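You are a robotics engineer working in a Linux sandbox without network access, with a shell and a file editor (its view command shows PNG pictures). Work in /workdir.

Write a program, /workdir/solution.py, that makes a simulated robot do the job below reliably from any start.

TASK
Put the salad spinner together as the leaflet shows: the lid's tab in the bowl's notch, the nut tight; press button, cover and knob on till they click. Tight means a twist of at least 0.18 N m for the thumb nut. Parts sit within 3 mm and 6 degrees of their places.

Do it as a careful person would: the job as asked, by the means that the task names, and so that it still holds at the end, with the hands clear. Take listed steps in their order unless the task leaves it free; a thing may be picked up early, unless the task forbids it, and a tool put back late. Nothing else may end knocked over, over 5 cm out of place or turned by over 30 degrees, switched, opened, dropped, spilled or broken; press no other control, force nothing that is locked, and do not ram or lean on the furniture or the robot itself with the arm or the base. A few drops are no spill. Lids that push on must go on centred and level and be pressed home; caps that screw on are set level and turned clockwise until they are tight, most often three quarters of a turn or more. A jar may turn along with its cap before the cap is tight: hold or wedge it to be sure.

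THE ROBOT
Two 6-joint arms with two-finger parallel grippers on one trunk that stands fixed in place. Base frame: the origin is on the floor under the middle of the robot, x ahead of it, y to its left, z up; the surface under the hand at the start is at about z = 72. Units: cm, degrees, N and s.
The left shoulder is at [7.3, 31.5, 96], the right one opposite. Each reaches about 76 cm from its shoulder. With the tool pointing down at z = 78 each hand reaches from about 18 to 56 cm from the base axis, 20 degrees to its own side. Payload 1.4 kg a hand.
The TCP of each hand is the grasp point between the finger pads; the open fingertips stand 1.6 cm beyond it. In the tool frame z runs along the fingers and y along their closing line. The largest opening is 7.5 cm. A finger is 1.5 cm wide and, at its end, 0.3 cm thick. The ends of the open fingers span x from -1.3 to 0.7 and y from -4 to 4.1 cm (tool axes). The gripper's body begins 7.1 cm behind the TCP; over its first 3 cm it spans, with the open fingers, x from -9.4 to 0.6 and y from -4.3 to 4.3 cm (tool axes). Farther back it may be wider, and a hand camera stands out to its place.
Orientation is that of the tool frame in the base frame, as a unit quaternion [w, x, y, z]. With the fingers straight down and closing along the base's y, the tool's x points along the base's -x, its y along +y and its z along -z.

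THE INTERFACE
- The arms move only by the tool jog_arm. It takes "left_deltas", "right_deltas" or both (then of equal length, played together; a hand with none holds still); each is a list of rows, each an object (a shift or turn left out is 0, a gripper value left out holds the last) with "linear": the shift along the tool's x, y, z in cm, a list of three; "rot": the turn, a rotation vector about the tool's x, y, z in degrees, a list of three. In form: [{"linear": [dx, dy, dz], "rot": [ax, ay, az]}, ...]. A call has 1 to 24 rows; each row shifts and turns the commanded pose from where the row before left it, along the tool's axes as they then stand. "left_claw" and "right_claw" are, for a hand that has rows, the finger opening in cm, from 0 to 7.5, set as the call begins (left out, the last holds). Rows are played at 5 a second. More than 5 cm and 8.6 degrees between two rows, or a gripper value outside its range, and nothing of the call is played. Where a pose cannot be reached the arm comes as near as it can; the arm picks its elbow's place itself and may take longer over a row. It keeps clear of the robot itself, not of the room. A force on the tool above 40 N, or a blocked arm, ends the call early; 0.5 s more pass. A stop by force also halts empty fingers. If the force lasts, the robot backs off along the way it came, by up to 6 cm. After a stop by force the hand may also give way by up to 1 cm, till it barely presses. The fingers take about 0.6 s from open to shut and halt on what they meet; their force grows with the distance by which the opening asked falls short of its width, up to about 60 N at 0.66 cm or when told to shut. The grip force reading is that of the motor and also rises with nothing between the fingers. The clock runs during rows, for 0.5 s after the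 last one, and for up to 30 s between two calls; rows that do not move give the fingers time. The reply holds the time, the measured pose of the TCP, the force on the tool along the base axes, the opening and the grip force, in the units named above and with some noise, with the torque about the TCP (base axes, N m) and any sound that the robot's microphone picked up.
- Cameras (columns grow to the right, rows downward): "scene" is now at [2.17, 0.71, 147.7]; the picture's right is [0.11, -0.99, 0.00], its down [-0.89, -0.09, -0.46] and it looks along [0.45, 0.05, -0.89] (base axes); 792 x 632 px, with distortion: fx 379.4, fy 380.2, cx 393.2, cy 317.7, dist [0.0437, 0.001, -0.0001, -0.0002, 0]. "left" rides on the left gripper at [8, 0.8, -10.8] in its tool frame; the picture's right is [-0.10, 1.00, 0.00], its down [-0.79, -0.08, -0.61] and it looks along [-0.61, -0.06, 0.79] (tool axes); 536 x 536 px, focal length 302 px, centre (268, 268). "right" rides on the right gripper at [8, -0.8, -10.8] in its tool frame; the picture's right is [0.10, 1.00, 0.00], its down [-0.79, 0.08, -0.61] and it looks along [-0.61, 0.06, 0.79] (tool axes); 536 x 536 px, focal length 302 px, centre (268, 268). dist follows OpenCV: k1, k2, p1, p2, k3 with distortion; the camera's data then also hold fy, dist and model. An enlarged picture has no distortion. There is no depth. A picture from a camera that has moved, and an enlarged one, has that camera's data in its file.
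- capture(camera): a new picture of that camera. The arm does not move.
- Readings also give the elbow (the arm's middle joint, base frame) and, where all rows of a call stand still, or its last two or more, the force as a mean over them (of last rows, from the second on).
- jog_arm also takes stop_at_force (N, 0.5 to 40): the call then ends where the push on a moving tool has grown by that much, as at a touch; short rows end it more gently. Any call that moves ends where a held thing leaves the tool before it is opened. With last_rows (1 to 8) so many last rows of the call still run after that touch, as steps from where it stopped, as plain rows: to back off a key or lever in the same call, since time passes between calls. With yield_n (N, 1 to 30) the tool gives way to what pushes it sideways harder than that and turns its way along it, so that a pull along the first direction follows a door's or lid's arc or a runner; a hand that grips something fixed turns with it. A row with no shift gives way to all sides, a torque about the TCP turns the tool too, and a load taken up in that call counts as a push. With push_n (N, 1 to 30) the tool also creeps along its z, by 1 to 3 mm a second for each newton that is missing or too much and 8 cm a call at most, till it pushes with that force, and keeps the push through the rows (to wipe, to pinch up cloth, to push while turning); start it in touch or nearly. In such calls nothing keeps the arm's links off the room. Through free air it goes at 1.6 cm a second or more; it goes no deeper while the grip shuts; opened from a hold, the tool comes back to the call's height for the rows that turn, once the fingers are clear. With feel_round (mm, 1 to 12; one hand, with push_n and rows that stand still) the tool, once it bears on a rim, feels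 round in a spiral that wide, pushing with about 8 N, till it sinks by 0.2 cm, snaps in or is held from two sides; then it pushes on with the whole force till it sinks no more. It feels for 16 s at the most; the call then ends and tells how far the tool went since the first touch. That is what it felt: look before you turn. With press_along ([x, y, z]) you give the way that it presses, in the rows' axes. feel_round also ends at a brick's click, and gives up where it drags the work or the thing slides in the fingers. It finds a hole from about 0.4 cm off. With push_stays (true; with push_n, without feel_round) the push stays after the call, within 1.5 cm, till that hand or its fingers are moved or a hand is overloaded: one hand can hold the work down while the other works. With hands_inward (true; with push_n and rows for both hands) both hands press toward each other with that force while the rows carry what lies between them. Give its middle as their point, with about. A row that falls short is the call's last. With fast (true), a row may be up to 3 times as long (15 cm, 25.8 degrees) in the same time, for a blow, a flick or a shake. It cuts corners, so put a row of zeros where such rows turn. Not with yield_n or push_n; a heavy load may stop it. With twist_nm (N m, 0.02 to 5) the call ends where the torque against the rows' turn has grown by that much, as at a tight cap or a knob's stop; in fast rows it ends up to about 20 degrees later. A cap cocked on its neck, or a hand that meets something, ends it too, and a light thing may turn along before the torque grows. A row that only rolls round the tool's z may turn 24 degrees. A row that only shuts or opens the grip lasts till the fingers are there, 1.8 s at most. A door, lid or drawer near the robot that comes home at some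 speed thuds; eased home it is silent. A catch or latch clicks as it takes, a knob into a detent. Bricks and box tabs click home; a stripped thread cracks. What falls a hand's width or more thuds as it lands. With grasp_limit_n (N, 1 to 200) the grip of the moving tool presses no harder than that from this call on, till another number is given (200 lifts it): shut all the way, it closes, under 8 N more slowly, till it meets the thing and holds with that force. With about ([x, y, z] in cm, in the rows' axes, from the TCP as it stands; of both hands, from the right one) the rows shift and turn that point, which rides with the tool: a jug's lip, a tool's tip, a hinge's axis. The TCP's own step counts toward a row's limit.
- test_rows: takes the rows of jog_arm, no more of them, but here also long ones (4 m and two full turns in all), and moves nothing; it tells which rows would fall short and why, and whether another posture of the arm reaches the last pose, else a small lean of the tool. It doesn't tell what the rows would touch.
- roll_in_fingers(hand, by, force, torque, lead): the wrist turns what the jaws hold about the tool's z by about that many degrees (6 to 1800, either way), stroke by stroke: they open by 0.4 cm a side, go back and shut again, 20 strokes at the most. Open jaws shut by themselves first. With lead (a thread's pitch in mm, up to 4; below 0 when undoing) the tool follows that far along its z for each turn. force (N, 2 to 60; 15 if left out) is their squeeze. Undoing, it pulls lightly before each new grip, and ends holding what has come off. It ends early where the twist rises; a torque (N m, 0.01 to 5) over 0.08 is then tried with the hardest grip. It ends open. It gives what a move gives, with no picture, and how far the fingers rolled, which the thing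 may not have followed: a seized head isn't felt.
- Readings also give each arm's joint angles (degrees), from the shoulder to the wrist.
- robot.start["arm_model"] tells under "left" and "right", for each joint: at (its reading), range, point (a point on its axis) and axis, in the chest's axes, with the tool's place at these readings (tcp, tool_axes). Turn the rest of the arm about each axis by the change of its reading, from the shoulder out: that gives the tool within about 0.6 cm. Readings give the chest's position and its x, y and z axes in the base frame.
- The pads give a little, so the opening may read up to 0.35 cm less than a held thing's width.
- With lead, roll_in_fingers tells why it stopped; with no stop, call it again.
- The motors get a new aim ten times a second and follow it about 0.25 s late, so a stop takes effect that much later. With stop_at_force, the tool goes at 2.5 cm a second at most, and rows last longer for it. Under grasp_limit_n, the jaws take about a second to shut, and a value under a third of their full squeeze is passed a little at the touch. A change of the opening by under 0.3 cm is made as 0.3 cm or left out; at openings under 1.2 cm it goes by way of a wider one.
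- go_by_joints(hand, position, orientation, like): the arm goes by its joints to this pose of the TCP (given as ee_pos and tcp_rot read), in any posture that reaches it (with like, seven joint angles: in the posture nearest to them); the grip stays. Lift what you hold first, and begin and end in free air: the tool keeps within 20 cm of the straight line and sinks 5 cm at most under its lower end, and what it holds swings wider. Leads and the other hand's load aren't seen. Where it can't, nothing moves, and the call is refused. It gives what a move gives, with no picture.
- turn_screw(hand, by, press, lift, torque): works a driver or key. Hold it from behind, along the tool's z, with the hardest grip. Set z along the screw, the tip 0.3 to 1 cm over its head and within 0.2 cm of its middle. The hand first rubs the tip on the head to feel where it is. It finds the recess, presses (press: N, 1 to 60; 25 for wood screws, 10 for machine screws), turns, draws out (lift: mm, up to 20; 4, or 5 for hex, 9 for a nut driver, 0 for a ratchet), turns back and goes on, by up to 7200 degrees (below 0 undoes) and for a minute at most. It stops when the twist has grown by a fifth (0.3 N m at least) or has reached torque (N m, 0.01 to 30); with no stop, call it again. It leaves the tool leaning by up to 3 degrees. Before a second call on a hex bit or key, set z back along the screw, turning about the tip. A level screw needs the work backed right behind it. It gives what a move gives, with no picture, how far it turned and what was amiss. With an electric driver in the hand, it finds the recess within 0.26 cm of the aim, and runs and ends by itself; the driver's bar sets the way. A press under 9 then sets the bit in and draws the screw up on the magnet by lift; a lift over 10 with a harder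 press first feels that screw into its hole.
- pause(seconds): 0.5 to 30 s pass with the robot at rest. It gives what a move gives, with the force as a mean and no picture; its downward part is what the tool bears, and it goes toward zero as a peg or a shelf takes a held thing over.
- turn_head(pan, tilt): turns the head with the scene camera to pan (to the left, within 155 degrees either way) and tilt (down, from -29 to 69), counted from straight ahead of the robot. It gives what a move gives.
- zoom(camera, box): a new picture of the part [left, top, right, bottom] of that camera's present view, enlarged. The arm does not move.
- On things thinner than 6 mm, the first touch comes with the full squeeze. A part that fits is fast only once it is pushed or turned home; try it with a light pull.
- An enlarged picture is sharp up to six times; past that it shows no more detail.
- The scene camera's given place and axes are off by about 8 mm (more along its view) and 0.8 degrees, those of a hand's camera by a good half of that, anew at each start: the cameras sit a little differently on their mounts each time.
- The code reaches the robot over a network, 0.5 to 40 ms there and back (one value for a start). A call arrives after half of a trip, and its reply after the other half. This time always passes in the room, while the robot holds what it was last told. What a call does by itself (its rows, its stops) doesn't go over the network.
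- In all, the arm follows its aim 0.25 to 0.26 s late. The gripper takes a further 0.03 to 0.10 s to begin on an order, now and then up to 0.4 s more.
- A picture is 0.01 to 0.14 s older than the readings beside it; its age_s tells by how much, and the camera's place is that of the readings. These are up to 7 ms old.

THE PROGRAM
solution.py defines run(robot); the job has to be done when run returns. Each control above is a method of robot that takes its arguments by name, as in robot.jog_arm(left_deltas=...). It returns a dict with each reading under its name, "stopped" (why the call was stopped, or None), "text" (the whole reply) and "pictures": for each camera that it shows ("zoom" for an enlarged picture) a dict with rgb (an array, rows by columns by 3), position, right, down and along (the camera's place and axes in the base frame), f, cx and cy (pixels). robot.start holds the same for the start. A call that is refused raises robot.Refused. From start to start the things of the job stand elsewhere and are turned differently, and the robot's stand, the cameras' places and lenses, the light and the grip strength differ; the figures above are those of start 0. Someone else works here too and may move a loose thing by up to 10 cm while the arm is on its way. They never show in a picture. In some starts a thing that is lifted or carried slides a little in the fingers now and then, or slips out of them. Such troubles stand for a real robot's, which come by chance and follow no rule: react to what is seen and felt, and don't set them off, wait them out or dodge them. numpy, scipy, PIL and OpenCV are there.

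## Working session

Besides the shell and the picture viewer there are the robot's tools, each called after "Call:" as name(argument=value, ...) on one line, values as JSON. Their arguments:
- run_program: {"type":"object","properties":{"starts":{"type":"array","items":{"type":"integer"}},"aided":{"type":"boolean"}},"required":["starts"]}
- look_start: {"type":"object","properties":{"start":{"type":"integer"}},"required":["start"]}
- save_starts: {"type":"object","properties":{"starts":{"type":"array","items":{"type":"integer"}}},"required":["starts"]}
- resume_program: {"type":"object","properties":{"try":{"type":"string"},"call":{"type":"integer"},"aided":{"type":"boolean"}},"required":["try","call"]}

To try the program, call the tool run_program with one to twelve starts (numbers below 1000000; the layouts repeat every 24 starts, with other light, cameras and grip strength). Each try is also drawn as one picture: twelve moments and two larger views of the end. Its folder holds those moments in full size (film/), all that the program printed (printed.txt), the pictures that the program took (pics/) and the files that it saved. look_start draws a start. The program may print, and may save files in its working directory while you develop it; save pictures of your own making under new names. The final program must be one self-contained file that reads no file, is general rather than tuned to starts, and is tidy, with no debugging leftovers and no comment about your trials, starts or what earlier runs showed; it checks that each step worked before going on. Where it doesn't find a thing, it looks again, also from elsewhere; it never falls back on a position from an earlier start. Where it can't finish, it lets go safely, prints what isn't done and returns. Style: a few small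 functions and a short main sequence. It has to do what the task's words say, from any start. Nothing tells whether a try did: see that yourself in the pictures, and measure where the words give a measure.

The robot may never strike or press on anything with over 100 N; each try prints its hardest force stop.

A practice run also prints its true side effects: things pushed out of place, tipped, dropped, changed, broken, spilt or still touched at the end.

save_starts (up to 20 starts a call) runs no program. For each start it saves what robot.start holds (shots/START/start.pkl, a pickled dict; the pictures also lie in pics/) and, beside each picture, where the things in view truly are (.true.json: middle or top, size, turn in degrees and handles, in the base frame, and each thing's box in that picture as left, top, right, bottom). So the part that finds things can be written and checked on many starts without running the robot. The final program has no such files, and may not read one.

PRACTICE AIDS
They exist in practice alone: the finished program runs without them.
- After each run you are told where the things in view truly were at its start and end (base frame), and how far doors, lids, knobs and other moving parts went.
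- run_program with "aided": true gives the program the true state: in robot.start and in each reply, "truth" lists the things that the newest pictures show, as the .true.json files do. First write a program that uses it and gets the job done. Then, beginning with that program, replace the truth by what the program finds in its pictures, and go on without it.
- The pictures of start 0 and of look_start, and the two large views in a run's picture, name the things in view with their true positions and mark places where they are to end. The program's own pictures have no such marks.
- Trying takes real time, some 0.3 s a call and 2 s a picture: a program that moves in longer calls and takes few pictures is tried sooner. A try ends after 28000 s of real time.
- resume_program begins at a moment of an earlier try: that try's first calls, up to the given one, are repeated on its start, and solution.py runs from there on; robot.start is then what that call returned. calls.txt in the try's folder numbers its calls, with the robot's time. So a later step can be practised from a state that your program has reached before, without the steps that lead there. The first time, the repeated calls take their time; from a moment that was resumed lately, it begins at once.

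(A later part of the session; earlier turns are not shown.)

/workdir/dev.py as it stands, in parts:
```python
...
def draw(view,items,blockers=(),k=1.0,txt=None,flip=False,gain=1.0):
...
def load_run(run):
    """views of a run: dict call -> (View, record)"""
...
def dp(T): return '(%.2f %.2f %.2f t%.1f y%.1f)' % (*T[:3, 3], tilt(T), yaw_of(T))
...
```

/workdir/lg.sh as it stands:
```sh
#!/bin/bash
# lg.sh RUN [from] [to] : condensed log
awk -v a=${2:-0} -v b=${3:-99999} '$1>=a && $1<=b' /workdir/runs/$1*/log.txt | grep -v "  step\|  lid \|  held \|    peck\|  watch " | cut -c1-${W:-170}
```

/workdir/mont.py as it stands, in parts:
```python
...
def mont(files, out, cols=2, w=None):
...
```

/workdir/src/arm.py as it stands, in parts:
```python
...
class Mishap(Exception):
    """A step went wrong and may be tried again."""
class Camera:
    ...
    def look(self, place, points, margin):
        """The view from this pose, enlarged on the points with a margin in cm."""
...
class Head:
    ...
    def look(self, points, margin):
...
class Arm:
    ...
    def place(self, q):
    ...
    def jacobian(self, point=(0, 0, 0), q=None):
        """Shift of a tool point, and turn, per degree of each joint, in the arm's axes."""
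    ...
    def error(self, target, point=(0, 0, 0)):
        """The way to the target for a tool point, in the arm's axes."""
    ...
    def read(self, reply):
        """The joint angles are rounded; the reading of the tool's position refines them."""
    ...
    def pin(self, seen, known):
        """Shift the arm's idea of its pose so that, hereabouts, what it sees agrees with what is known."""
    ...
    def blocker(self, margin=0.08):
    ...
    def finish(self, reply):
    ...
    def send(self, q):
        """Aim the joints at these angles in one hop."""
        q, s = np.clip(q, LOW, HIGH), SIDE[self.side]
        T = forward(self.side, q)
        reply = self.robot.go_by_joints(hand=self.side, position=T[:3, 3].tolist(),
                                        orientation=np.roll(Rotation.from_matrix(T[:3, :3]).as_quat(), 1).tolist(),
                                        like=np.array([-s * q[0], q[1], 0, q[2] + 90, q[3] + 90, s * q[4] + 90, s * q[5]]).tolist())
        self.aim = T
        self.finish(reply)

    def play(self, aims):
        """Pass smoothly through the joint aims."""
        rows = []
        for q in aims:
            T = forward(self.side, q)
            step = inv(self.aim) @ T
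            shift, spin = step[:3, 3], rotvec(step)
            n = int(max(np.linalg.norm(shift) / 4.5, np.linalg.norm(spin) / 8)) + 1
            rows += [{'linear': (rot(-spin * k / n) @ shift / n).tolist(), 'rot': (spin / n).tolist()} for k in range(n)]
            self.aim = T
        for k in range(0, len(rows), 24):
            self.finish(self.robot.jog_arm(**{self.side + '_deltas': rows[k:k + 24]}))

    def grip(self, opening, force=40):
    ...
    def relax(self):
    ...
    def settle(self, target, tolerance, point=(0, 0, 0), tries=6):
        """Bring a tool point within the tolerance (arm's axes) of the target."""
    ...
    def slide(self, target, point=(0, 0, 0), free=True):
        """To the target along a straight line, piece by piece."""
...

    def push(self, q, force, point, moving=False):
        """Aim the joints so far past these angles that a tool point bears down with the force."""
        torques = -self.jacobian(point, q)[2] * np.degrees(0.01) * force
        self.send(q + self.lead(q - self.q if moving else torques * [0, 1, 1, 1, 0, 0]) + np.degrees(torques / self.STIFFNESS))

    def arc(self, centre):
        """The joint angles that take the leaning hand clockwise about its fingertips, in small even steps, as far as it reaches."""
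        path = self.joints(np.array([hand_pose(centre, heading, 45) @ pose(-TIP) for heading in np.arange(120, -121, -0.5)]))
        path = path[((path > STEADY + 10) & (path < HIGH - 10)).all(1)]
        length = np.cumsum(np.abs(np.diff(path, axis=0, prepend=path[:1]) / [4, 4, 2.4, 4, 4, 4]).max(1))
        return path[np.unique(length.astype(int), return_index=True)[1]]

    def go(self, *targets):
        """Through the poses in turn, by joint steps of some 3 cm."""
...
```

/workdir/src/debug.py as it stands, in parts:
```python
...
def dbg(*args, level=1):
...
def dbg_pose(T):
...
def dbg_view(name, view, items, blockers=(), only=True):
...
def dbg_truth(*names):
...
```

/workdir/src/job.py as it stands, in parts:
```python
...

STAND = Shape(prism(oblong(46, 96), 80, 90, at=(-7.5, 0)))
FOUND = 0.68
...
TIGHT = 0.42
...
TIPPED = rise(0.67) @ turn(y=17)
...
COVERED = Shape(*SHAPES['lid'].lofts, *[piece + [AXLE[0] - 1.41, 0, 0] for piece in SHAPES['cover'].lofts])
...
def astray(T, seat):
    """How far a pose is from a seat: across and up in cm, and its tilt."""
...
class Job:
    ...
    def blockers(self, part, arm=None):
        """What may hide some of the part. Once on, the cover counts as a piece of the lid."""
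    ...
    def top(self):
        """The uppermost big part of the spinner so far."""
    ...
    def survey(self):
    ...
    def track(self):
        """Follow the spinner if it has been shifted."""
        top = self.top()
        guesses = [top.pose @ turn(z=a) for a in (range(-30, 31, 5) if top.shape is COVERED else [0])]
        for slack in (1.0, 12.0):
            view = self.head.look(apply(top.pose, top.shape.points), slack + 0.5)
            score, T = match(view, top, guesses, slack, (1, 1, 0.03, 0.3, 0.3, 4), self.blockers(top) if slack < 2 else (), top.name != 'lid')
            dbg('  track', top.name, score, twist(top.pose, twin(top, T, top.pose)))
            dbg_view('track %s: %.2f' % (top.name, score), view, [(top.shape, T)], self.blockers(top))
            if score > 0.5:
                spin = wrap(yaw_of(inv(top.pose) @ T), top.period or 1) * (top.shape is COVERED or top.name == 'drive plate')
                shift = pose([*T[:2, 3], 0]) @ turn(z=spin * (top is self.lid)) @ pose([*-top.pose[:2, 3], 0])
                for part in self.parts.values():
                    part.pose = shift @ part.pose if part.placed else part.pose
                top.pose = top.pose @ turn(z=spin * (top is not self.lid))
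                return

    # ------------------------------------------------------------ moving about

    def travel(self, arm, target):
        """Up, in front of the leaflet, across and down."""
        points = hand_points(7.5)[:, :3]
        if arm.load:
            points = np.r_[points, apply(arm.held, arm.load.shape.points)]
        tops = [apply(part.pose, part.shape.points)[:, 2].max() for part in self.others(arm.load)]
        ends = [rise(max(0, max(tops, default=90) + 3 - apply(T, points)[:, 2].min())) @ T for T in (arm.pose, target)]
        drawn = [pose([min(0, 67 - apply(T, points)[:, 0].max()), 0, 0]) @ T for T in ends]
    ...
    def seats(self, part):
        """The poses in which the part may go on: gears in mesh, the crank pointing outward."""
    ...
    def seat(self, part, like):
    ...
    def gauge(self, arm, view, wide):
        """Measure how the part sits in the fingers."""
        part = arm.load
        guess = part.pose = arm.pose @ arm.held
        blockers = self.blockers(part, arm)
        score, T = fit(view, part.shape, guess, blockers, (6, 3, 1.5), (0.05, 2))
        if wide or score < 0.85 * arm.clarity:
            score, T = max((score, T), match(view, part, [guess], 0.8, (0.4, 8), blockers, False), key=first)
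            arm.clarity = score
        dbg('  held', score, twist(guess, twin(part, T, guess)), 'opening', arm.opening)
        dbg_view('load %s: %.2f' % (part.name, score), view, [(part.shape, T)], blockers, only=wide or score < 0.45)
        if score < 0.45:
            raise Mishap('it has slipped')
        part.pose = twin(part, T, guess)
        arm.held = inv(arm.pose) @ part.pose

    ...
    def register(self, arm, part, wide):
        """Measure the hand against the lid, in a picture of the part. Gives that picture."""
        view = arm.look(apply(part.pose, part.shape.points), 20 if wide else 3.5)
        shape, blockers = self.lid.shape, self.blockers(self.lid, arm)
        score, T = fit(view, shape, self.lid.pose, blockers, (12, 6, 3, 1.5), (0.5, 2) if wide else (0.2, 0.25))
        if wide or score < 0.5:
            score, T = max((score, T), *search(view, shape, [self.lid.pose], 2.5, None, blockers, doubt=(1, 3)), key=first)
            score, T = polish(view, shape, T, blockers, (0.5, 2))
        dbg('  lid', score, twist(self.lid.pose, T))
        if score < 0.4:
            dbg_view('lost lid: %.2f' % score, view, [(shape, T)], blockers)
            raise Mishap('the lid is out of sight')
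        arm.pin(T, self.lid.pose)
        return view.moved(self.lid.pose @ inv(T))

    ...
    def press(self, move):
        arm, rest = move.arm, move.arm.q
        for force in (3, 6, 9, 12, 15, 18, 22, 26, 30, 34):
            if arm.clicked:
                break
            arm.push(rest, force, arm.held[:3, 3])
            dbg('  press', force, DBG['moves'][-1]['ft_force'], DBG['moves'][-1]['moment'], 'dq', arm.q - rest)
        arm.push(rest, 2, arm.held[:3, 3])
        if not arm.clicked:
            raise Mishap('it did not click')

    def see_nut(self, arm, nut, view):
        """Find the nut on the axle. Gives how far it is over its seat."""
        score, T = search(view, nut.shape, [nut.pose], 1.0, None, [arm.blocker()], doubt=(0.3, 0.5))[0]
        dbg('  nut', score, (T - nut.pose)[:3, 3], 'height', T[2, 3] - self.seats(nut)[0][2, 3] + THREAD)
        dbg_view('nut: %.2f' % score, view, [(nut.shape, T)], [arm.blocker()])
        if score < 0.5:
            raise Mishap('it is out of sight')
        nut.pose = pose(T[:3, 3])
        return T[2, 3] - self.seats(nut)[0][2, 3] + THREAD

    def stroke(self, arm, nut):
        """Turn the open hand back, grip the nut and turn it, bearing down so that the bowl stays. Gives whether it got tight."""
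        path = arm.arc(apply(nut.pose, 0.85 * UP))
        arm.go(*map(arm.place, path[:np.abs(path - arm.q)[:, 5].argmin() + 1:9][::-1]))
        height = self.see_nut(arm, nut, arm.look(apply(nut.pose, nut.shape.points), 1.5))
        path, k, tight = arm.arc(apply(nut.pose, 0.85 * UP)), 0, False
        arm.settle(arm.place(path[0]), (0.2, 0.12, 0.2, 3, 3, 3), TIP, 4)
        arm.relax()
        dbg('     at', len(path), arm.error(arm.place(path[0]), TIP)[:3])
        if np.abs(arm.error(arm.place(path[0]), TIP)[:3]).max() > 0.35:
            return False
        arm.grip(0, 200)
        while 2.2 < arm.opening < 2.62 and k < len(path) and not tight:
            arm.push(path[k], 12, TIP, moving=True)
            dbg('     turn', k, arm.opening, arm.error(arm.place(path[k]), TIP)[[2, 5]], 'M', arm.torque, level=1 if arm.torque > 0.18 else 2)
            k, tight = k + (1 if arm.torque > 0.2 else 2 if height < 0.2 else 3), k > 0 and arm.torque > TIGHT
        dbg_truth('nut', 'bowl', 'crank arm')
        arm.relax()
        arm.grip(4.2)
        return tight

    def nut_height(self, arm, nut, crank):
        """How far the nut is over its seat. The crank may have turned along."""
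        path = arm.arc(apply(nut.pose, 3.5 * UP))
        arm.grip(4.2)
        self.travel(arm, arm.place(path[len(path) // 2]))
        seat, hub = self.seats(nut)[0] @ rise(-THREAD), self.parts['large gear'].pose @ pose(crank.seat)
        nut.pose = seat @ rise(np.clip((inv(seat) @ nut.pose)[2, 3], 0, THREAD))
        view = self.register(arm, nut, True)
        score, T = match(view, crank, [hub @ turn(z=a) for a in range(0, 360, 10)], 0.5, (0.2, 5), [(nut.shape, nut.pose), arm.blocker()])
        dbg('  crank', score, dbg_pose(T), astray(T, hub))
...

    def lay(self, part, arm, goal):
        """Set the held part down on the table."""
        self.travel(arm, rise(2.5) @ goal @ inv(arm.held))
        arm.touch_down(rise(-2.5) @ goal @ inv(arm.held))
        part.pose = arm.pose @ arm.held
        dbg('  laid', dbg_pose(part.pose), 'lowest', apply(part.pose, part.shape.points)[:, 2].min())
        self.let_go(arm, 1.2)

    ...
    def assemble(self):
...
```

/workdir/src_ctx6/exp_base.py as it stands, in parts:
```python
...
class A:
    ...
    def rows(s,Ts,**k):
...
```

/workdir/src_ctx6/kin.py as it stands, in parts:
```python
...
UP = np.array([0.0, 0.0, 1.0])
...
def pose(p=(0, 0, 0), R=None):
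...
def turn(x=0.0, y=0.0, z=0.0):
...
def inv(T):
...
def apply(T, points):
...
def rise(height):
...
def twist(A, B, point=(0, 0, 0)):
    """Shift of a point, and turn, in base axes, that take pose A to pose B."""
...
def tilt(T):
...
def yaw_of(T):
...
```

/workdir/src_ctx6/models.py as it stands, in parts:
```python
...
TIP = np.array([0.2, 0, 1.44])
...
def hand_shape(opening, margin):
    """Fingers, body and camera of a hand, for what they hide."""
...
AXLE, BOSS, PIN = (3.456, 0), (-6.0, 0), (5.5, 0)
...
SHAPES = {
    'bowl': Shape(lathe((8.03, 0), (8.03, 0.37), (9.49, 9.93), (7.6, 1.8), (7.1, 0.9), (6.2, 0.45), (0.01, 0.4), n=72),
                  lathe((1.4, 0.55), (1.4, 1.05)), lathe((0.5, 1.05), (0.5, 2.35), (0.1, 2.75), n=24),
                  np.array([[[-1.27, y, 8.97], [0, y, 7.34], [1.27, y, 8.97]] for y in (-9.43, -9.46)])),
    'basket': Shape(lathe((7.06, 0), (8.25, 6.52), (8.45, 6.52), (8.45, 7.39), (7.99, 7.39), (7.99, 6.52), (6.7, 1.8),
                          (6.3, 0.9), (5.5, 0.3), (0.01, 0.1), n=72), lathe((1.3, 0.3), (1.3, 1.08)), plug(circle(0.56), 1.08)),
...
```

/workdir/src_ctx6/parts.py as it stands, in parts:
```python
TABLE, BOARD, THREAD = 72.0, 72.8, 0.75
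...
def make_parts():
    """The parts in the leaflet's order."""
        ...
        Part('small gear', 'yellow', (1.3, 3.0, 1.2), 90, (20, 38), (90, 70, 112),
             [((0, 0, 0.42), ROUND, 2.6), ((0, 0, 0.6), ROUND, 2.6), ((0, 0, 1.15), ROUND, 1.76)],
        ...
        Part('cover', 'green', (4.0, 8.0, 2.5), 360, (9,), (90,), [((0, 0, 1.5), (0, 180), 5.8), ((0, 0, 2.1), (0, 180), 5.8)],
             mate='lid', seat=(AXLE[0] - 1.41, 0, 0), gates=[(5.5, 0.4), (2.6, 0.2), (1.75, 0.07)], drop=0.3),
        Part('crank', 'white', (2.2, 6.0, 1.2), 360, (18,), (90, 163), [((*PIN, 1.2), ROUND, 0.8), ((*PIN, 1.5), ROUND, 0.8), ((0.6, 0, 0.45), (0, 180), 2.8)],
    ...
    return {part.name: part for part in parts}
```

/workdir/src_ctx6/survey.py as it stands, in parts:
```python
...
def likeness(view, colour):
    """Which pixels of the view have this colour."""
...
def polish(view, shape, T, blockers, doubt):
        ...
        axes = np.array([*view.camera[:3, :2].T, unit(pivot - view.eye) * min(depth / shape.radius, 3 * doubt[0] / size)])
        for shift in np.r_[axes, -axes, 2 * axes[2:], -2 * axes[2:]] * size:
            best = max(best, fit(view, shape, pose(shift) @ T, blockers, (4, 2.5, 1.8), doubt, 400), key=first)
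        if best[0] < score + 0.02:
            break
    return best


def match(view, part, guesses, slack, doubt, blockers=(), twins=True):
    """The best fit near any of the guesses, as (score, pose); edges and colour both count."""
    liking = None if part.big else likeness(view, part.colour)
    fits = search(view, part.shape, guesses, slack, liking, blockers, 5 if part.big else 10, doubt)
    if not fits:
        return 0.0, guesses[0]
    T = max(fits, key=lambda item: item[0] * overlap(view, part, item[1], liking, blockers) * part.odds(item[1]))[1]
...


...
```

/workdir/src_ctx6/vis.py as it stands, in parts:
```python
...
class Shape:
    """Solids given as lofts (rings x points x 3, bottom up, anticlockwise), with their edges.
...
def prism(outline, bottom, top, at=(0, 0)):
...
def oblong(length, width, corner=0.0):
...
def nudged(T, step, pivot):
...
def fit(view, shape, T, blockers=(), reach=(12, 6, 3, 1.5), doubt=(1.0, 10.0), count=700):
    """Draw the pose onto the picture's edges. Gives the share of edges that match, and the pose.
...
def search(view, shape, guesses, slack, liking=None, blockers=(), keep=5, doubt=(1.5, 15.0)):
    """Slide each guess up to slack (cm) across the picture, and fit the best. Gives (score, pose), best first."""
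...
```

View /workdir/v/a.png

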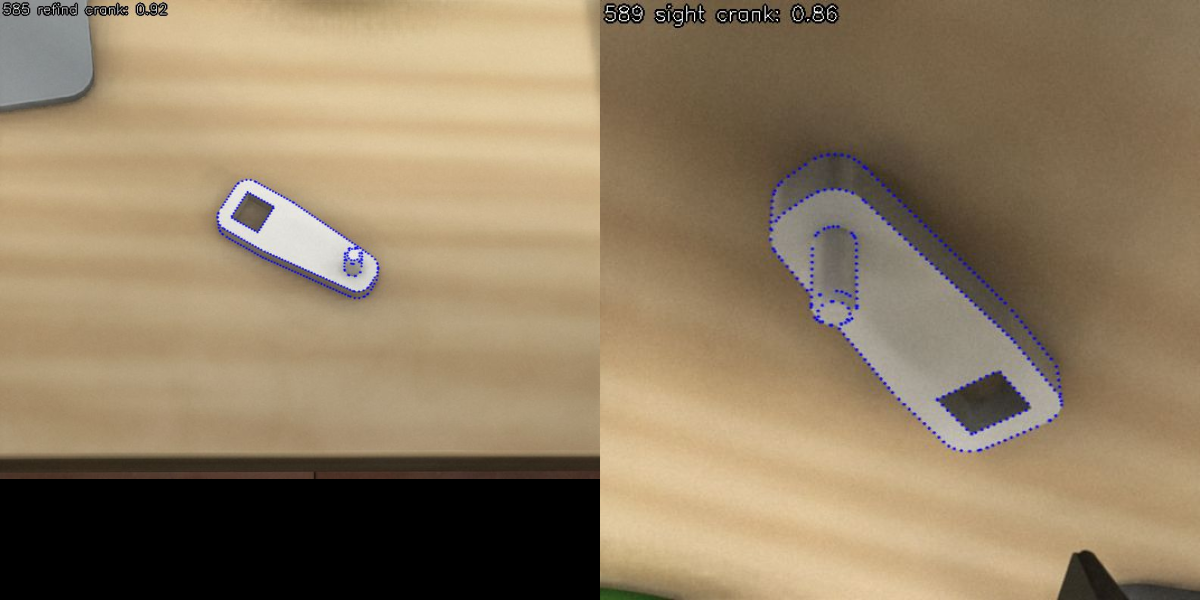

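```bash
cd /workdir && python - <<'E'
p='src/survey.py'; s=open(p).read()
s=s.replace('''        for shift in np.r_[axes, -axes, 2 * axes[2:], -2 * axes[2:]] * size:
            best = max(best, fit(view, shape, pose(shift) @ T, blockers, (4, 2.5, 1.8), doubt, 400), key=first)
''','''        shifts = np.r_[axes, -axes, 2 * axes[2:], -2 * axes[2:]] * size
        turns = np.r_[axes[:2], -axes[:2]] * min(np.degrees(1.5 * size / shape.radius), doubt[-2] if len(doubt) > 2 else doubt[1])
        for step in np.r_[np.c_[shifts, 0 * shifts], np.c_[0 * turns, turns]]:
            best = max(best, fit(view, shape, nudged(T, step, pivot), blockers, (4, 2.5, 1.8), doubt, 400), key=first)
''')
s=s.replace('''    liking = None if part.big else likeness(view, part.colour)
''','''    liking = None if part.big else likeness(view, part.colour)
    if part.name == 'crank':
        liking = 0.6 + 0.4 * liking
''')
open(p,'w').write(s)
E
cat > an26.py <<'E'
from dev import *
parts=make_parts()
recs,get=load_run('044_start2')
def hand(r,a): return (hand_shape(r['arms'][a][1],0.08),r['arms'][a][0])
v,r=get(557); T=r['items'][0][1]; t=time.time(); s,F=match(v,parts['cover'],[T],0.8,(0.4,8),[hand(r,1)],False); print('cover',s,twist(T,F),time.time()-t)
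v,r=get(782); T=pose([31.45,5.31,72.16])@turn(z=-119.3); s,F=match(v,parts['crank'],[T],2.5,(1.25,8),[hand(r,0)]); print('crank',s,dp(F))
v,r=get(970); nut=[b for b in r['blockers'] if b[0]=='nut'][0][1]; hub=pose([*nut[:2,3],85.73]); s,F=match(v,parts['crank'],[hub@turn(z=a) for a in range(0,360,10)],0.5,(0.2,5),[(SHAPES['nut'],nut),hand(r,1)]); print('crank',s,dp(F))
for c in (939,962,1021,1045,915):
    v,r=get(c); T=r['items'][0][1]; s,F=match(v,parts['nut'],[T],1.0,(0.5,0.5),[hand(r,1)]); print('nut',s,twist(T,F))
E
python an26.py; cat an5.py | head -40
```

```text
cover 0.7897316998723619 [ 0.05 -0.01  0.22  2.93 -0.22 -0.8 ] 0.33597779273986816
crank 0.8987806947016853 (31.35 5.27 72.17 t0.3 y-120.4)
crank 0.45009118101074125 (53.96 -1.47 86.00 t4.4 y-111.6)
nut 0.8400525006037887 [ 0.11 -0.59  0.08 -0.03  0.43 -0.5 ]
nut 0.8181304336879853 [ 0.18 -1.18  0.14  0.25  0.4  -0.49]
nut 0.8579363049398933 [ 0.1  -0.46  0.06 -0.01  0.39  0.02]
nut 0.809723031148038 [ 0.2  -0.77  0.1   0.09  0.48 -0.53]
nut 0.8122776871511536 [-0.   -0.01  0.    0.06  0.19  0.54]
from dev import *
import dev; dev._src('models','parts','survey'); from dev import *
S=surveys(); ims=[]; res={}; keep={}; tm={}
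for k in map(int,sys.argv[1:]) if sys.argv[1:] else sorted(S):
    L=S[k]; parts=make_parts(); wide=View(L['table']); known=[]; line=''; C0=wide.camera; corr=np.eye(4)
    for n in ('basket','drive plate','lid','bowl','cover','crank','large gear','small gear','button','knob','bush','nut'):
        p=parts[n]; t0=time.time(); B=blobs(wide,p,known)
        if NAMES[n] not in L['zooms']: line+=f' {n}:nozoom'; continue
        z=L['zooms'][NAMES[n]]; v=View(z,corr@camera_pose(z)); t=L['truth'][NAMES[n]]; c=apply(corr,t['centre'])
        d=[np.linalg.norm((b-c)[:2]) for b in B]
        if not len(B) or min(d)>7: line+=f' {n}:NOBLOB'; continue
        i=int(np.argmin(d)); s,T=locate(v,p,B[i],*((72,(0.15,0.3)) if n=='bowl' else (72.8+{'lid':0.2,'drive plate':0.6}.get(n,0),(2,10)) if p.big else (72.4,(0.3,15)))); p.pose=T; known.append(p); tm.setdefault(n,[]).append(time.time()-t0)
        keep[k,n]=(T,v.camera,s)
        tilt=np.degrees(np.arccos(T[2,2])); et=tilt-t.get('tilt',0); ey=wrap(np.degrees(np.arctan2(T[1,0],T[0,0]))-t.get('yaw',-90),p.period) if p.period else 0
        if n=='bowl': ey=np.degrees(np.arctan2(T[1,0],T[0,0]))+90
        res.setdefault(n,[]).append([s,i,len(B),abs(et),abs(ey),apply(T,p.shape.points)[:,2].min()])
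        if s<0.68 or abs(et)>6 or abs(ey)>6 or i>1: line+=f' | {n} s{s:.2f} i{i} et{et:.0f}/{t.get("tilt",0)} ey{ey:.0f}'
        if s<0.68 or abs(et)>6 or abs(ey)>6:
            u=v.project(apply(T,p.shape.middle))[0].astype(int); h=int(p.shape.radius*v.f/85*1.3); im=np.pad(draw(v,[(p.shape,T)]),((400,400),(400,400),(0,0)))[u[1]-h+400:u[1]+h+400,u[0]-h+400:u[0]+h+400]
            im=cv2.resize(im,(260,260),interpolation=cv2.INTER_CUBIC); cv2.putText(im,f"{k} {n} {s:.2f}",(3,14),0,0.45,(0,0,0),1); ims.append(im)
        if n=='lid':
            up=unit(np.median([q.pose[:3,2] for q in known],axis=0)); R=rot(np.degrees(np.cross(up,UP))); corr=pose(wide.eye,R)@pose(-wide.eye)
            corr=pose([0,0,BOARD-np.median([(corr@q.pose)[2,3]-f for q,f in zip(known,(0,1.02,1.12))])])@corr
            for q in known: q.pose=corr@q.pose
            wide=View(L['table'],corr@C0)
            0 and ' feet '+str(np.array([q.pose[2,3] for q in known]))+' tilt '+str(np.array([np.degrees(np.arccos(min(1,q.pose[2,2]))) for q in known]))
    print(k,line)
for n,r in res.items(): print(n,np.min(r,0)[0].round(2),end='; ')
if ims: mont(ims[:24],'v/a.png',6)
pickle.dump(keep,open(f'v/keep{sys.argv[1]}.pkl','wb'))
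```

```bash
cd /workdir && cat > an28.py <<'E'
from dev import *
parts=make_parts(); TIPPED = rise(0.67) @ turn(y=17)
ims=[]
for run in ('044_start2','042_start1'):
  recs,get=load_run(run)
  for c,r in recs.items():
    if r['name'].startswith('track lid') and c>{'044_start2':836}.get(run,0):
        v,r=get(c); lid=r['items'][0][1]; hub=lid@pose([*AXLE,3.45]); bl=[(SHAPES[n],T) for n,T in r['blockers'] if n=='nut']
        t=time.time(); s,F=match(v,parts['crank'],[hub@turn(z=a)@P for a in range(0,360,10) for P in (np.eye(4),TIPPED)],0.5,(0.2,5),bl)
        print(run,c,r['name'],round(s,2),dp(F),dp(hub),round(time.time()-t,1)); ims.append(cv2.resize(draw(v,[(SHAPES['crank'],F)],bl),None,fx=0.5,fy=0.5))
mont(ims,'v/a.png',4)
E
python an28.py
```

```text
044_start2 837 track lid: 0.85 0.83 (54.39 0.00 86.53 t18.6 y-90.2) (54.34 0.06 85.73 t0.0 y-90.2) 0.8
044_start2 882 track lid: 0.85 0.73 (54.26 -0.00 86.27 t14.3 y-89.0) (54.33 0.08 85.73 t0.0 y-90.2) 0.7
044_start2 966 track lid: 0.76 0.77 (53.76 -1.63 86.17 t12.2 y-103.5) (53.78 -1.56 85.74 t0.0 y-104.5) 0.8
044_start2 1049 track lid: 0.71 0.78 (53.24 -2.80 86.26 t10.7 y-115.7) (53.30 -2.77 85.93 t0.2 y-116.4) 0.8
044_start2 1407 track lid: 0.79 0.77 (52.80 -4.23 85.71 t0.3 y-121.9) (52.75 -4.17 85.74 t0.0 y-127.5) 0.7
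044_start2 1415 track lid: 0.85 0.83 (52.82 -4.22 85.70 t0.3 y-121.7) (52.75 -4.17 85.74 t0.0 y-127.5) 0.8
044_start2 1453 track lid: 0.85 0.82 (52.81 -4.23 85.70 t0.0 y-121.8) (52.75 -4.18 85.74 t0.0 y-127.5) 0.8
042_start1 625 track lid: 0.82 0.89 (54.27 -0.67 86.26 t14.0 y-86.7) (54.40 -0.60 85.75 t0.0 y-89.7) 0.7
042_start1 1025 track lid: 0.71 0.73 (54.01 -2.16 85.93 t0.5 y-99.6) (53.99 -2.12 85.93 t0.2 y-103.5) 0.8
042_start1 1057 track lid: 0.80 0.8 (53.71 -2.50 85.83 t0.1 y-104.4) (53.74 -2.45 85.75 t0.0 y-107.3) 0.7
042_start1 1092 track lid: 0.81 0.84 (53.71 -2.49 85.84 t0.1 y-104.4) (53.74 -2.45 85.75 t0.0 y-107.3) 0.8
```

View /workdir/v/a.png

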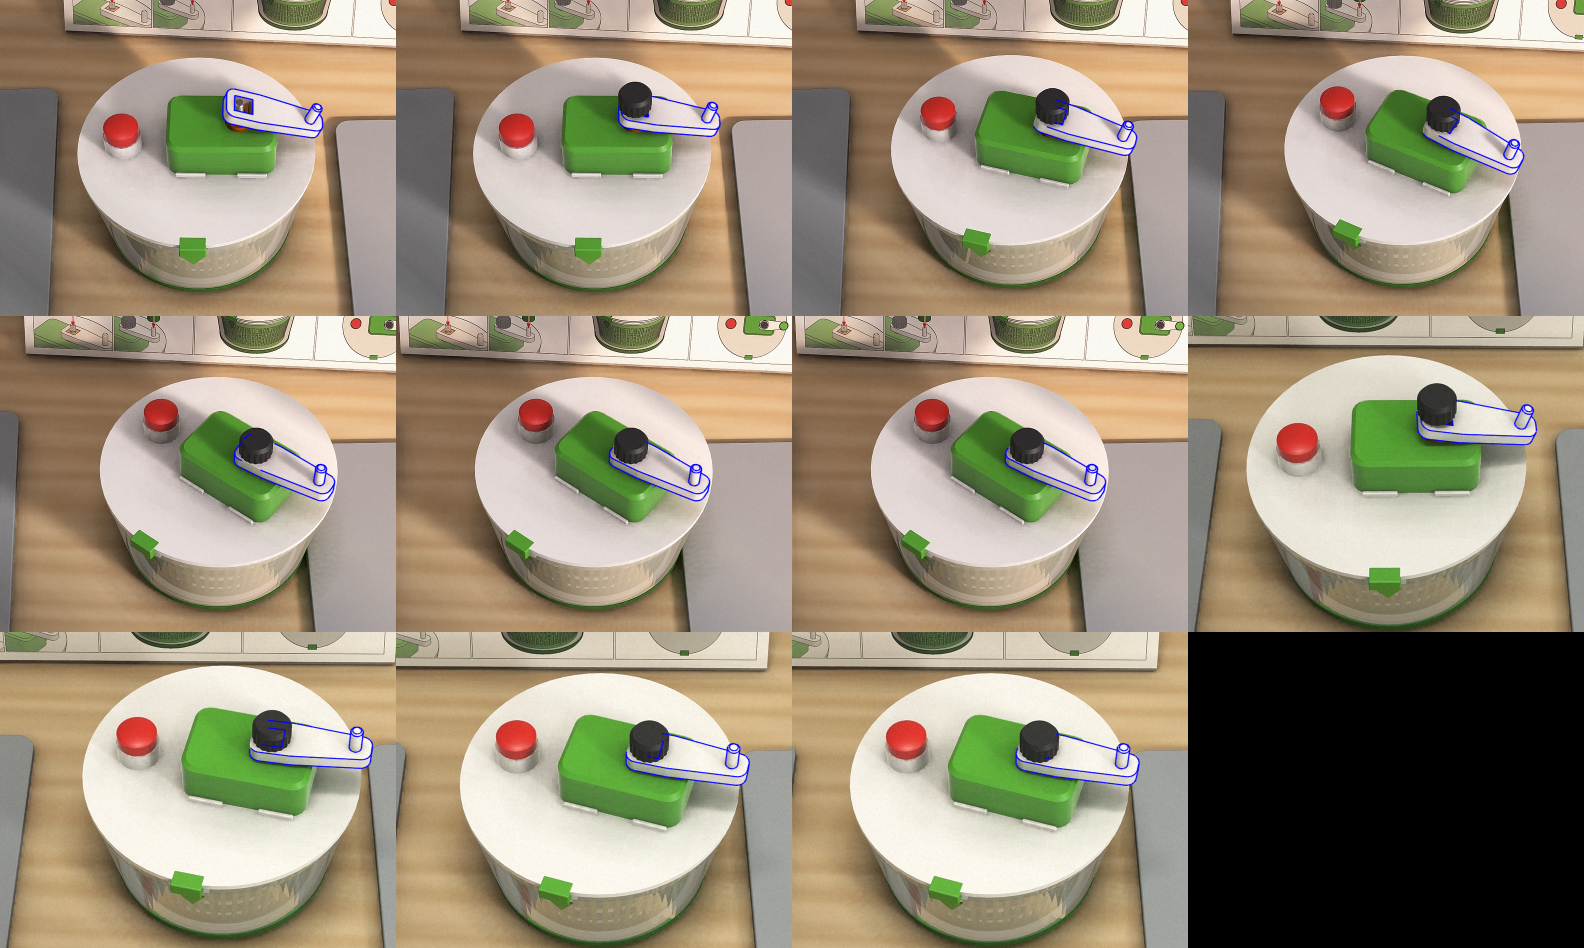

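```bash
cd /workdir && python - <<'E'
p='src/arm.py'; s=open(p).read()
a=s.index('    def push('); b=s.index('    def arc(')
s=s[:a]+'''    def bearing(self, q, force, point, motion=None):
        """The aim so far past these joint angles that a tool point bears down with the force."""
        torques = -self.jacobian(point, q)[2] * np.degrees(0.01) * force
        lead = self.lead(torques * [0, 1, 1, 1, 0, 0] if motion is None else motion, q)
        return q + lead + np.degrees(torques / self.STIFFNESS)

    def screw(self, path, force, torque, rate=1):
        """Follow the path while bearing down: smoothly till the twist grows, then step by step. Gives whether it reached the torque."""
        aims = [self.bearing(q, force, TIP, motion / 10) for q, motion in zip(path, np.gradient(path, axis=0))]
        self.send(aims[0])
        try:
            self.play(aims[1::rate], twist_nm=0.15)
        except Mishap:
            for aim in aims[np.abs(path - self.q)[:, 5].argmin():]:
                self.send(aim)
                dbg('     turn', self.q[5], self.opening, 'M', self.torque)
                if self.torque > torque:
                    return True
        return False

'''+s[b:]
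s=s.replace('''    def play(self, aims):''','''    def play(self, aims, **stops):''').replace("self.robot.jog_arm(**{self.side + '_deltas': rows[k:k + 24]})","self.robot.jog_arm(**{self.side + '_deltas': rows[k:k + 24]}, **stops)")
a=s.index('        reply = self.robot.go_by_joints('); b=s.index('    def play(')
s=s[:a]+'''        try:
            reply = self.robot.go_by_joints(hand=self.side, position=T[:3, 3].tolist(),
                                            orientation=np.roll(Rotation.from_matrix(T[:3, :3]).as_quat(), 1).tolist(),
                                            like=np.array([-s * q[0], q[1], 0, q[2] + 90, q[3] + 90, s * q[4] + 90, s * q[5]]).tolist())
        except self.robot.Refused:
            dbg('   REFUSED', q)
            return self.play([q])
        self.aim = T
        self.finish(reply)

'''+s[b:]
open(p,'w').write(s)

p='src/job.py'; s=open(p).read()
s=s.replace("STAND = Shape(prism(oblong(46, 96), 80, 90, at=(-7.5, 0)))","STAND = Shape(prism(oblong(50, 96), 74, 96, at=(-7, 0)))")
s=s.replace("arm.push(rest, force, arm.held[:3, 3])","arm.send(arm.bearing(rest, force, arm.held[:3, 3]))").replace("arm.push(rest, 2, arm.held[:3, 3])","arm.send(arm.bearing(rest, 2, arm.held[:3, 3]))")
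s=s.replace("max((score, T), *search(view, shape, [self.lid.pose], 2.5, None, blockers, doubt=(1, 3)), key=first)","max([(score, T)] + search(view, shape, [self.lid.pose], 2.5, None, blockers, doubt=(1, 3)), key=first)")
s=s.replace('''            arm.clarity = score
        dbg('  held\'''','''            arm.clarity = score if wide else max(score, 0.93 * arm.clarity)
        dbg('  held\'''')
s=s.replace('''                top.pose = top.pose @ turn(z=spin * (top is not self.lid))
                return
''','''                top.pose = top.pose @ turn(z=spin * (top is not self.lid))
                return self.parts['crank'].placed and self.track_crank(view, self.parts['crank'])

    def track_crank(self, view, crank):
        """The crank may turn along with the nut, and it rises as the nut comes down."""
        hub = self.parts['large gear'].pose @ pose(crank.seat)
        guesses = [hub @ turn(z=a) @ T for a in range(0, 360, 10) for T in (turn(), TIPPED)]
        score, T = match(view, crank, guesses, 0.5, (0.2, 5), self.blockers(crank))
        dbg('  crank', score, dbg_pose(T), astray(T, hub))
        if score > 0.5:
            crank.pose = T if tilt(T) > 3 else hub @ turn(z=yaw_of(inv(hub) @ T))
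''')
a=s.index('    def see_nut('); b=s.index('    def lay(')
s=s[:a]+'''    def see_nut(self, arm, nut, view):
        """Find the nut on the axle, and take the hand's bearings from it. Gives how far it is over its seat."""
        score, T = match(view, nut, [nut.pose], 1.0, (0.5, 0.5), [arm.blocker()])
        dbg('  nut', score, (T - nut.pose)[:3, 3], 'height', T[2, 3] - self.seats(nut)[0][2, 3] + THREAD)
        dbg_view('nut: %.2f' % score, view, [(nut.shape, T)], [arm.blocker()])
        if score < 0.5:
            raise Mishap('it is out of sight')
        nut.pose = pose([*nut.pose[:2, 3], T[2, 3]])
        arm.pin(pose(T[:3, 3]), nut.pose)
        return T[2, 3] - self.seats(nut)[0][2, 3] + THREAD

    def stroke(self, arm, nut, force=12, rate=1):
        """Turn the open hand back, grip the nut and turn it, bearing down so that the bowl stays. Gives whether it got tight."""
        path = arm.arc(apply(nut.pose, 0.85 * UP))
        arm.go(*map(arm.place, path[:np.abs(path - arm.q)[:, 5].argmin() + 1:9][::-1]))
        self.see_nut(arm, nut, arm.look(apply(nut.pose, nut.shape.points), 1.5))
        path = arm.arc(apply(nut.pose, 0.85 * UP))
        arm.settle(arm.place(path[0]), (0.2, 0.12, 0.2, 3, 3, 3), TIP, 4)
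        arm.relax()
        dbg('     at', len(path), arm.error(arm.place(path[0]), TIP)[:3])
        if np.abs(arm.error(arm.place(path[0]), TIP)[:3]).max() > 0.35:
            return False
        arm.grip(0, 200)
        tight = 2.2 < arm.opening < 2.62 and arm.screw(path, force, TIGHT, rate)
        dbg_truth('nut', 'bowl', 'crank arm')
        arm.relax()
        arm.grip(4.2)
        return tight

    def tighten(self, nut):
        """Turn the nut till the twist stops it; at the next call, see that it is down. Gives whether it is."""
        arm = max(self.arms, key=lambda arm: np.ptp(np.r_[0, arm.arc(nut.pose[:3, 3])[:, 5]]))
        path = arm.arc(apply(nut.pose, 3.5 * UP))
        arm.grip(4.2)
        self.travel(arm, arm.place(path[len(path) // 2]))
        self.register(arm, nut, True)
        if self.see_nut(arm, nut, self.register(arm, nut, False)) < 0.15 and nut.tight:
            return True
        arm.slide(rise(-2.65) @ arm.pose, TIP)
        nut.tight = any(self.stroke(arm, nut) for _ in range(30))
        return False

'''+s[b:]
open(p,'w').write(s)
p='src/parts.py'; s=open(p).read()
s=s.replace("gates=[(5.5, 0.4), (2.6, 0.2), (1.75, 0.07)], drop=0.3)","gates=[(5.5, 0.4), (2.6, 0.2), (1.75, 0.1), (0.6, 0.06)], drop=0.12)")
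open(p,'w').write(s)
E
cat > src/exp_t.py <<'E'
def experiment(job):
    job.lid.shape = COVERED
    old = Job.stroke
    plan = iter([(8, 1)] * 4 + [(12, 1)] * 5 + [(10, 2)] * 3 + [(10, 1)] * 40)
    def stroke(self, arm, nut):
        force, rate = next(plan)
        dbg('  STROKE', force, rate)
        return old(self, arm, nut, force, rate)
    Job.stroke = stroke
    job.assemble()
E
python build.py resume=044_start2/nut exp=exp_t
```

```text
resume try 044_start2 call 881
```

Call:
resume_program(try="044_start2", call=881, aided=true)

```text
start 2: the program ran to its end; ended at 1543 s after 350 calls; force stops 0; side effects: none; picture: runs/045_start2/film.png
truly, at the start (base frame, cm): spinner basket middle [55.1, -19.3, 76.5], turned -89.0 degrees; drive plate middle [60.6, -42.5, 75.2], turned -135.0 degrees; spinner lid middle [58.3, 26.8, 76.0], turned -87.0 degrees; bearing bush middle [38.2, 30.0, 73.1], turned -29.0 degrees; small gear middle [38.5, 20.0, 73.3], turned -87.0 degrees; large gear middle [37.1, 45.7, 74.3], turned 8.0 degrees; crank arm middle [40.4, -25.5, 74.1], turned 146.0 degrees; brake button middle [43.8, 44.2, 74.0], turned -34.0 degrees; gear cover middle [35.9, 7.0, 73.6], turned 134.0 degrees; thumb nut middle [37.4, -43.0, 73.5], turned -26.0 degrees; crank knob middle [51.5, 39.9, 74.0], turned 47.0 degrees; spinner bowl middle [55.0, 3.0, 76.9], turned -90.0 degrees; right drying board middle [50.8, -29.4, 72.4], turned -89.0 degrees; left drying board middle [53.8, 31.5, 72.4], turned -87.0 degrees
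truly, at the end (base frame, cm): spinner basket middle [56.5, -2.0, 76.6], turned -109.0 degrees; spinner lid middle [56.3, -1.9, 84.4], turned -131.0 degrees; bearing bush middle [56.5, -2.0, 82.3], turned -128.0 degrees; small gear middle [56.5, -2.0, 83.9], turned -116.0 degrees; large gear middle [54.2, -4.5, 84.8], turned -143.0 degrees; crank arm middle [52.0, -5.9, 87.0], turned -147.0 degrees; brake button middle [60.4, 2.5, 83.5], turned -120.0 degrees; gear cover middle [55.1, -3.6, 83.8], turned -131.0 degrees; thumb nut middle [54.2, -4.6, 87.3], turned -97.0 degrees; crank knob middle [51.5, 39.9, 74.0], turned 47.0 degrees
nut: the lid is out of sight; trying again
nut: the lid is out of sight; trying again
nut: the lid is out of sight; trying again
nut: the lid is out of sight; trying again
nut: the lid is out of sight; trying again
nut: the lid is out of sight; trying again
nut: the lid is out of sight; trying again

  File "solution.py", line 1585, in assemble
    self.persist(self.tighten, part)
    ~~~~~~~~~~~~^^^^^^^^^^^^^^^^^^^^
  File "solution.py", line 1575, in persist
    raise Failure('no way was found to %s the %s' % (step.__name__, part.name))
<run_path>.Failure: no way was found to tighten the nut

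real time 1153 s, cpu 46 s, calls 1231
```

```bash
cd /workdir; W=150 ./lg.sh 045 | grep -v "  find\|align\|learn\|lens\|  bowl\|at grip" | head -190
```

```text
 882    0   track lid 0.86 [-0.01  0.02 -0.    0.    0.04 -0.07]
 882    0   crank 0.76 (54.25 0.00 86.28 t14.3 y-89.0) [ 0.11  0.55 14.31]
 887  922   nut 0.84 [ 0.11  0.09 -0.04] height 0.71
 889  925   STROKE 8 1
 892  929   nut 0.85 [-0.35 -0.39 -0.01] height 0.70
 895  932      at 38 [-0.19 -0.04  0.1 ]
 899  944    TRUTH arm [54.7, -3.9, 86.8] t14 y-92.0 | nut [54.8, -0.9, 88.0] t0 y-97.0 | bowl [55.0, 2.6, 76.9] t0 y-94.0
 901  946   STROKE 8 1
 904  952   nut 0.84 [-0.07 -0.43 -0.04] height 0.66
 908  956      at 38 [-0.2   0.01 -0.  ]
 912  968    TRUTH arm [54.8, -3.9, 86.8] t13 y-93.0 | nut [54.8, -1.0, 88.0] t0 y150.0 | bowl [55.0, 2.5, 76.9] t0 y-94.0
 914  971   STROKE 8 1
 917  977   nut 0.80 [-0.01 -0.02 -0.06] height 0.60
 920  979      at 39 [-0.02  0.02 -0.14]
 924  991    TRUTH arm [54.7, -3.9, 86.8] t12 y-93.0 | nut [54.8, -1.0, 88.0] t0 y37.0 | bowl [55.0, 2.5, 76.9] t0 y-94.0
 926  993   STROKE 8 1
 929  999   nut 0.84 [ 0.   -0.03 -0.03] height 0.57
 931 1001      at 39 [-0.01 -0.04 -0.13]
 935 1012    TRUTH arm [54.7, -4.0, 86.8] t12 y-93.0 | nut [54.8, -1.1, 87.9] t0 y-78.0 | bowl [55.1, 2.4, 76.9] t0 y-95.0
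 937 1015   STROKE 12 1
 941 1022   nut 0.84 [-0.05 -0.08 -0.03] height 0.54
 944 1024      at 39 [ 0.02 -0.01  0.02]
 948 1036    TRUTH arm [54.6, -4.1, 86.7] t11 y-94.0 | nut [54.8, -1.2, 87.9] t0 y170.0 | bowl [55.1, 2.3, 76.9] t0 y-96.0
 950 1038   STROKE 12 1
 954 1045   nut 0.82 [-0.04 -0.1  -0.06] height 0.47
 955 1046      at 40 [-0.21 -0.15 -0.16]
 958 1056    REPLY jog_arm ['stopped in row 24 (right hand): the arm was blocked; the commanded pose is now the measured one']
 959 1057      turn -21.90 2.43 M 0.12
 960 1057      turn -25.20 2.43 M 0.08
 961 1058      turn -29.40 2.43 M 0.10
 962 1059      turn -33.80 2.43 M 0.08
 963 1060      turn -36.90 2.43 M 0.08
 964 1060      turn -40.10 2.43 M 0.05
 965 1061      turn -43.39 2.43 M 0.03
 966 1062      turn -46.20 2.43 M 0.08
 967 1063      turn -48.70 2.43 M 0.08
 968 1063      turn -51.00 2.43 M 0.05
 969 1064      turn -53.50 2.43 M 0.11
 970 1065      turn -56.29 2.43 M 0.11
 971 1066      turn -58.30 2.43 M 0.07
 972 1066      turn -60.19 2.43 M 0.09
 973 1067      turn -62.00 2.43 M 0.07
 974 1068      turn -63.10 2.43 M 0.08
 974 1068    TRUTH arm [54.5, -4.2, 86.7] t11 y-96.0 | nut [54.7, -1.4, 87.8] t0 y52.0 | bowl [55.2, 2.2, 76.9] t0 y-97.0
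 976 1070   STROKE 12 1
 980 1077   nut 0.84 [-0.02 -0.19 -0.04] height 0.43
 983 1080      at 40 [ 0.1  -0.04  0.1 ]
 987 1092    TRUTH arm [54.4, -4.3, 86.7] t10 y-97.0 | nut [54.7, -1.4, 87.8] t0 y-65.0 | bowl [55.2, 2.1, 76.9] t0 y-98.0
 989 1094   STROKE 12 1
 993 1101   nut 0.86 [-0.07 -0.06 -0.01] height 0.43
 995 1103      at 40 [ 0.25 -0.2   0.06]
 999 1115    TRUTH arm [54.2, -4.3, 86.7] t10 y-98.0 | nut [54.6, -1.5, 87.8] t0 y177.0 | bowl [55.2, 2.0, 76.9] t0 y-98.0
1001 1117   STROKE 12 1
1005 1124   nut 0.84 [ 0.01 -0.02 -0.04] height 0.38
1006 1125      at 40 [-0.17 -0.04 -0.18]
1009 1134    REPLY jog_arm ['stopped in row 24 (right hand): the arm was blocked; the commanded pose is now the measured one']
1010 1135      turn -20.70 2.49 M 0.08
1011 1136      turn -24.00 2.49 M 0.05
1012 1137      turn -28.00 2.49 M 0.11
1013 1138      turn -32.20 2.49 M 0.05
1014 1138      turn -35.70 2.49 M 0.08
1015 1139      turn -39.20 2.49 M 0.07
1016 1140      turn -42.60 2.49 M 0.07
1017 1140      turn -45.30 2.49 M 0.10
1018 1141      turn -48.20 2.49 M 0.06
1019 1142      turn -51.10 2.49 M 0.06
1020 1143      turn -53.10 2.49 M 0.05
1021 1144      turn -55.60 2.49 M 0.07
1022 1144      turn -57.80 2.49 M 0.06
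1023 1145      turn -59.60 2.49 M 0.09
1024 1146      turn -61.81 2.49 M 0.06
1025 1146      turn -63.71 2.49 M 0.13
1025 1146    TRUTH arm [54.3, -4.4, 86.7] t9 y-99.0 | nut [54.6, -1.6, 87.7] t0 y59.0 | bowl [55.2, 1.9, 76.9] t0 y-99.0
1027 1149   STROKE 10 2
1031 1156   nut 0.83 [-0.   -0.13 -0.03] height 0.35
1034 1158      at 40 [-0.29 -0.03 -0.16]
1038 1168    TRUTH arm [54.1, -4.7, 86.8] t8 y-103.0 | nut [54.6, -1.9, 87.7] t0 y-57.0 | bowl [55.3, 1.5, 76.9] t0 y-101.0
1040 1170   STROKE 10 2
1044 1177   nut 0.83 [-0.05 -0.32 -0.04] height 0.31
1047 1180      at 41 [0.09 0.   0.17]
1051 1190    TRUTH arm [53.6, -5.1, 86.8] t8 y-109.0 | nut [54.4, -2.4, 87.6] t0 y-175.0 | bowl [55.4, 1.0, 76.9] t0 y-106.0
1053 1192   STROKE 10 2
1057 1199   nut 0.84 [-0.25 -0.51 -0.09] height 0.22
1061 1202      at 43 [-0.28 -0.06 -0.32]
1065 1213    TRUTH arm [53.5, -5.3, 86.8] t6 y-114.0 | nut [54.5, -2.8, 87.6] t0 y65.0 | bowl [55.6, 0.6, 76.9] t0 y-109.0
1067 1216   STROKE 10 1
1071 1222   nut 0.85 [ 0.13 -0.36  0.01] height 0.23
1076 1227      at 43 [0.12 0.01 0.18]
1080 1242    TRUTH arm [53.4, -5.3, 86.8] t5 y-115.0 | nut [54.4, -2.8, 87.6] t0 y-57.0 | bowl [55.6, 0.5, 76.9] t0 y-109.0
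1082 1244   STROKE 10 1
1086 1251   nut 0.81 [-0.13 -0.05 -0.07] height 0.16
1088 1253      at 43 [ 0.07 -0.14 -0.09]
1092 1266    TRUTH arm [53.0, -5.7, 86.9] t5 y-121.0 | nut [54.3, -3.3, 87.5] t0 y179.0 | bowl [55.8, -0.1, 76.9] t0 y-114.0
1094 1268   STROKE 10 1
1098 1276   nut 0.86 [-0.01 -0.5  -0.01] height 0.15
1101 1278      at 44 [-0.2  -0.05 -0.03]
1105 1291    TRUTH arm [53.2, -5.8, 86.9] t4 y-119.0 | nut [54.4, -3.4, 87.5] t0 y53.0 | bowl [55.8, -0.1, 76.9] t0 y-115.0
1107 1294   STROKE 10 1
1111 1301   nut 0.83 [ 0.03 -0.08 -0.06] height 0.10
1112 1302      at 44 [-0.09 -0.09 -0.15]
1116 1315    TRUTH arm [52.8, -6.1, 86.9] t3 y-125.0 | nut [54.3, -3.9, 87.4] t0 y-72.0 | bowl [56.1, -0.8, 76.9] t0 y-120.0
1118 1317   STROKE 10 1
1122 1324   nut 0.81 [-0.06 -0.51 -0.04] height 0.05
1125 1327      at 45 [ 0.02 -0.02 -0.05]
1129 1341    TRUTH arm [52.8, -6.2, 87.0] t1 y-125.0 | nut [54.3, -4.0, 87.4] t0 y162.0 | bowl [56.1, -0.9, 76.9] t0 y-120.0
1131 1343   STROKE 10 1
1135 1350   nut 0.84 [-0.03 -0.08 -0.02] height 0.03
1138 1353      at 46 [-0.05 -0.09  0.18]
1142 1366    TRUTH arm [52.9, -6.4, 87.0] t0 y-122.0 | nut [54.3, -4.2, 87.4] t0 y33.0 | bowl [56.2, -1.2, 76.9] t0 y-123.0
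1144 1368   STROKE 10 1
1148 1376   nut 0.84 [ 0.13 -0.15 -0.04] height -0.01
1151 1379      at 46 [0.03 0.02 0.33]
1155 1396    TRUTH arm [52.0, -5.9, 87.0] t0 y-147.0 | nut [54.1, -4.6, 87.3] t0 y-96.0 | bowl [56.5, -1.9, 76.9] t0 y-129.0
1157 1399   STROKE 10 1
1161 1406   nut 0.88 [-0.2  -0.46 -0.02] height -0.03
1164 1409      at 47 [-0.06  0.04 -0.07]
1167 1413    REPLY jog_arm ['stopped in row 4 (right hand): the torque grew by the amount asked; the commanded pose is now the measured one']
1168 1414      turn 63.80 2.45 M 0.01
1169 1415      turn 63.70 2.45 M 0.16
1170 1416      turn 62.90 2.45 M 0.59
1170 1416    TRUTH arm [52.0, -5.9, 87.0] t0 y-147.0 | nut [54.2, -4.6, 87.3] t0 y-96.0 | bowl [56.5, -1.9, 76.9] t0 y-130.0
1176 1425   track lid 0.18 [  5.2   -0.51  -2.86   0.     0.01 -24.99]
1177 1425   track lid 0.45 [  1.1   -4.94   0.42   0.06  -0.19 -32.62]
1181 1435   MISHAP nut the lid is out of sight
1184 1442   track lid 0.11 [-0.97 -1.25  2.3   0.01  0.01 -0.86]
1185 1442   track lid 0.44 [  0.95  -4.93   0.61   0.03  -0.1  -31.18]
1189 1452   MISHAP nut the lid is out of sight
1192 1460   track lid 0.12 [ -0.19  -0.74   2.49   0.01  -0.04 -30.46]
1193 1460   track lid 0.43 [  0.95  -4.94   0.61   0.03  -0.11 -31.33]
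1197 1469   MISHAP nut the lid is out of sight
1200 1476   track lid 0.15 [ -1.84  -1.05   4.39   0.26  -0.   -14.92]
1201 1476   track lid 0.43 [  0.95  -4.93   0.61   0.03  -0.11 -31.22]
1205 1486   MISHAP nut the lid is out of sight
1208 1493   track lid 0.15 [ -0.17  -1.03   2.49  -0.     0.02 -13.91]
1209 1493   track lid 0.44 [  1.1   -4.94   0.42   0.06  -0.19 -31.97]
1213 1502   MISHAP nut the lid is out of sight
1216 1510   track lid 0.13 [  1.33  -0.69   0.58   0.17  -0.61 -30.19]
1217 1510   track lid 0.44 [  0.95  -4.93   0.61   0.1   -0.35 -31.36]
1221 1520   MISHAP nut the lid is out of sight
1224 1526   track lid 0.12 [  1.49  -0.63   0.75   0.01  -0.01 -15.4 ]
1225 1526   track lid 0.45 [  1.1   -4.94   0.42   0.05  -0.19 -33.3 ]
1229 1536   MISHAP nut the lid is out of sight
1231 1543 Traceback (most recent call last):
```

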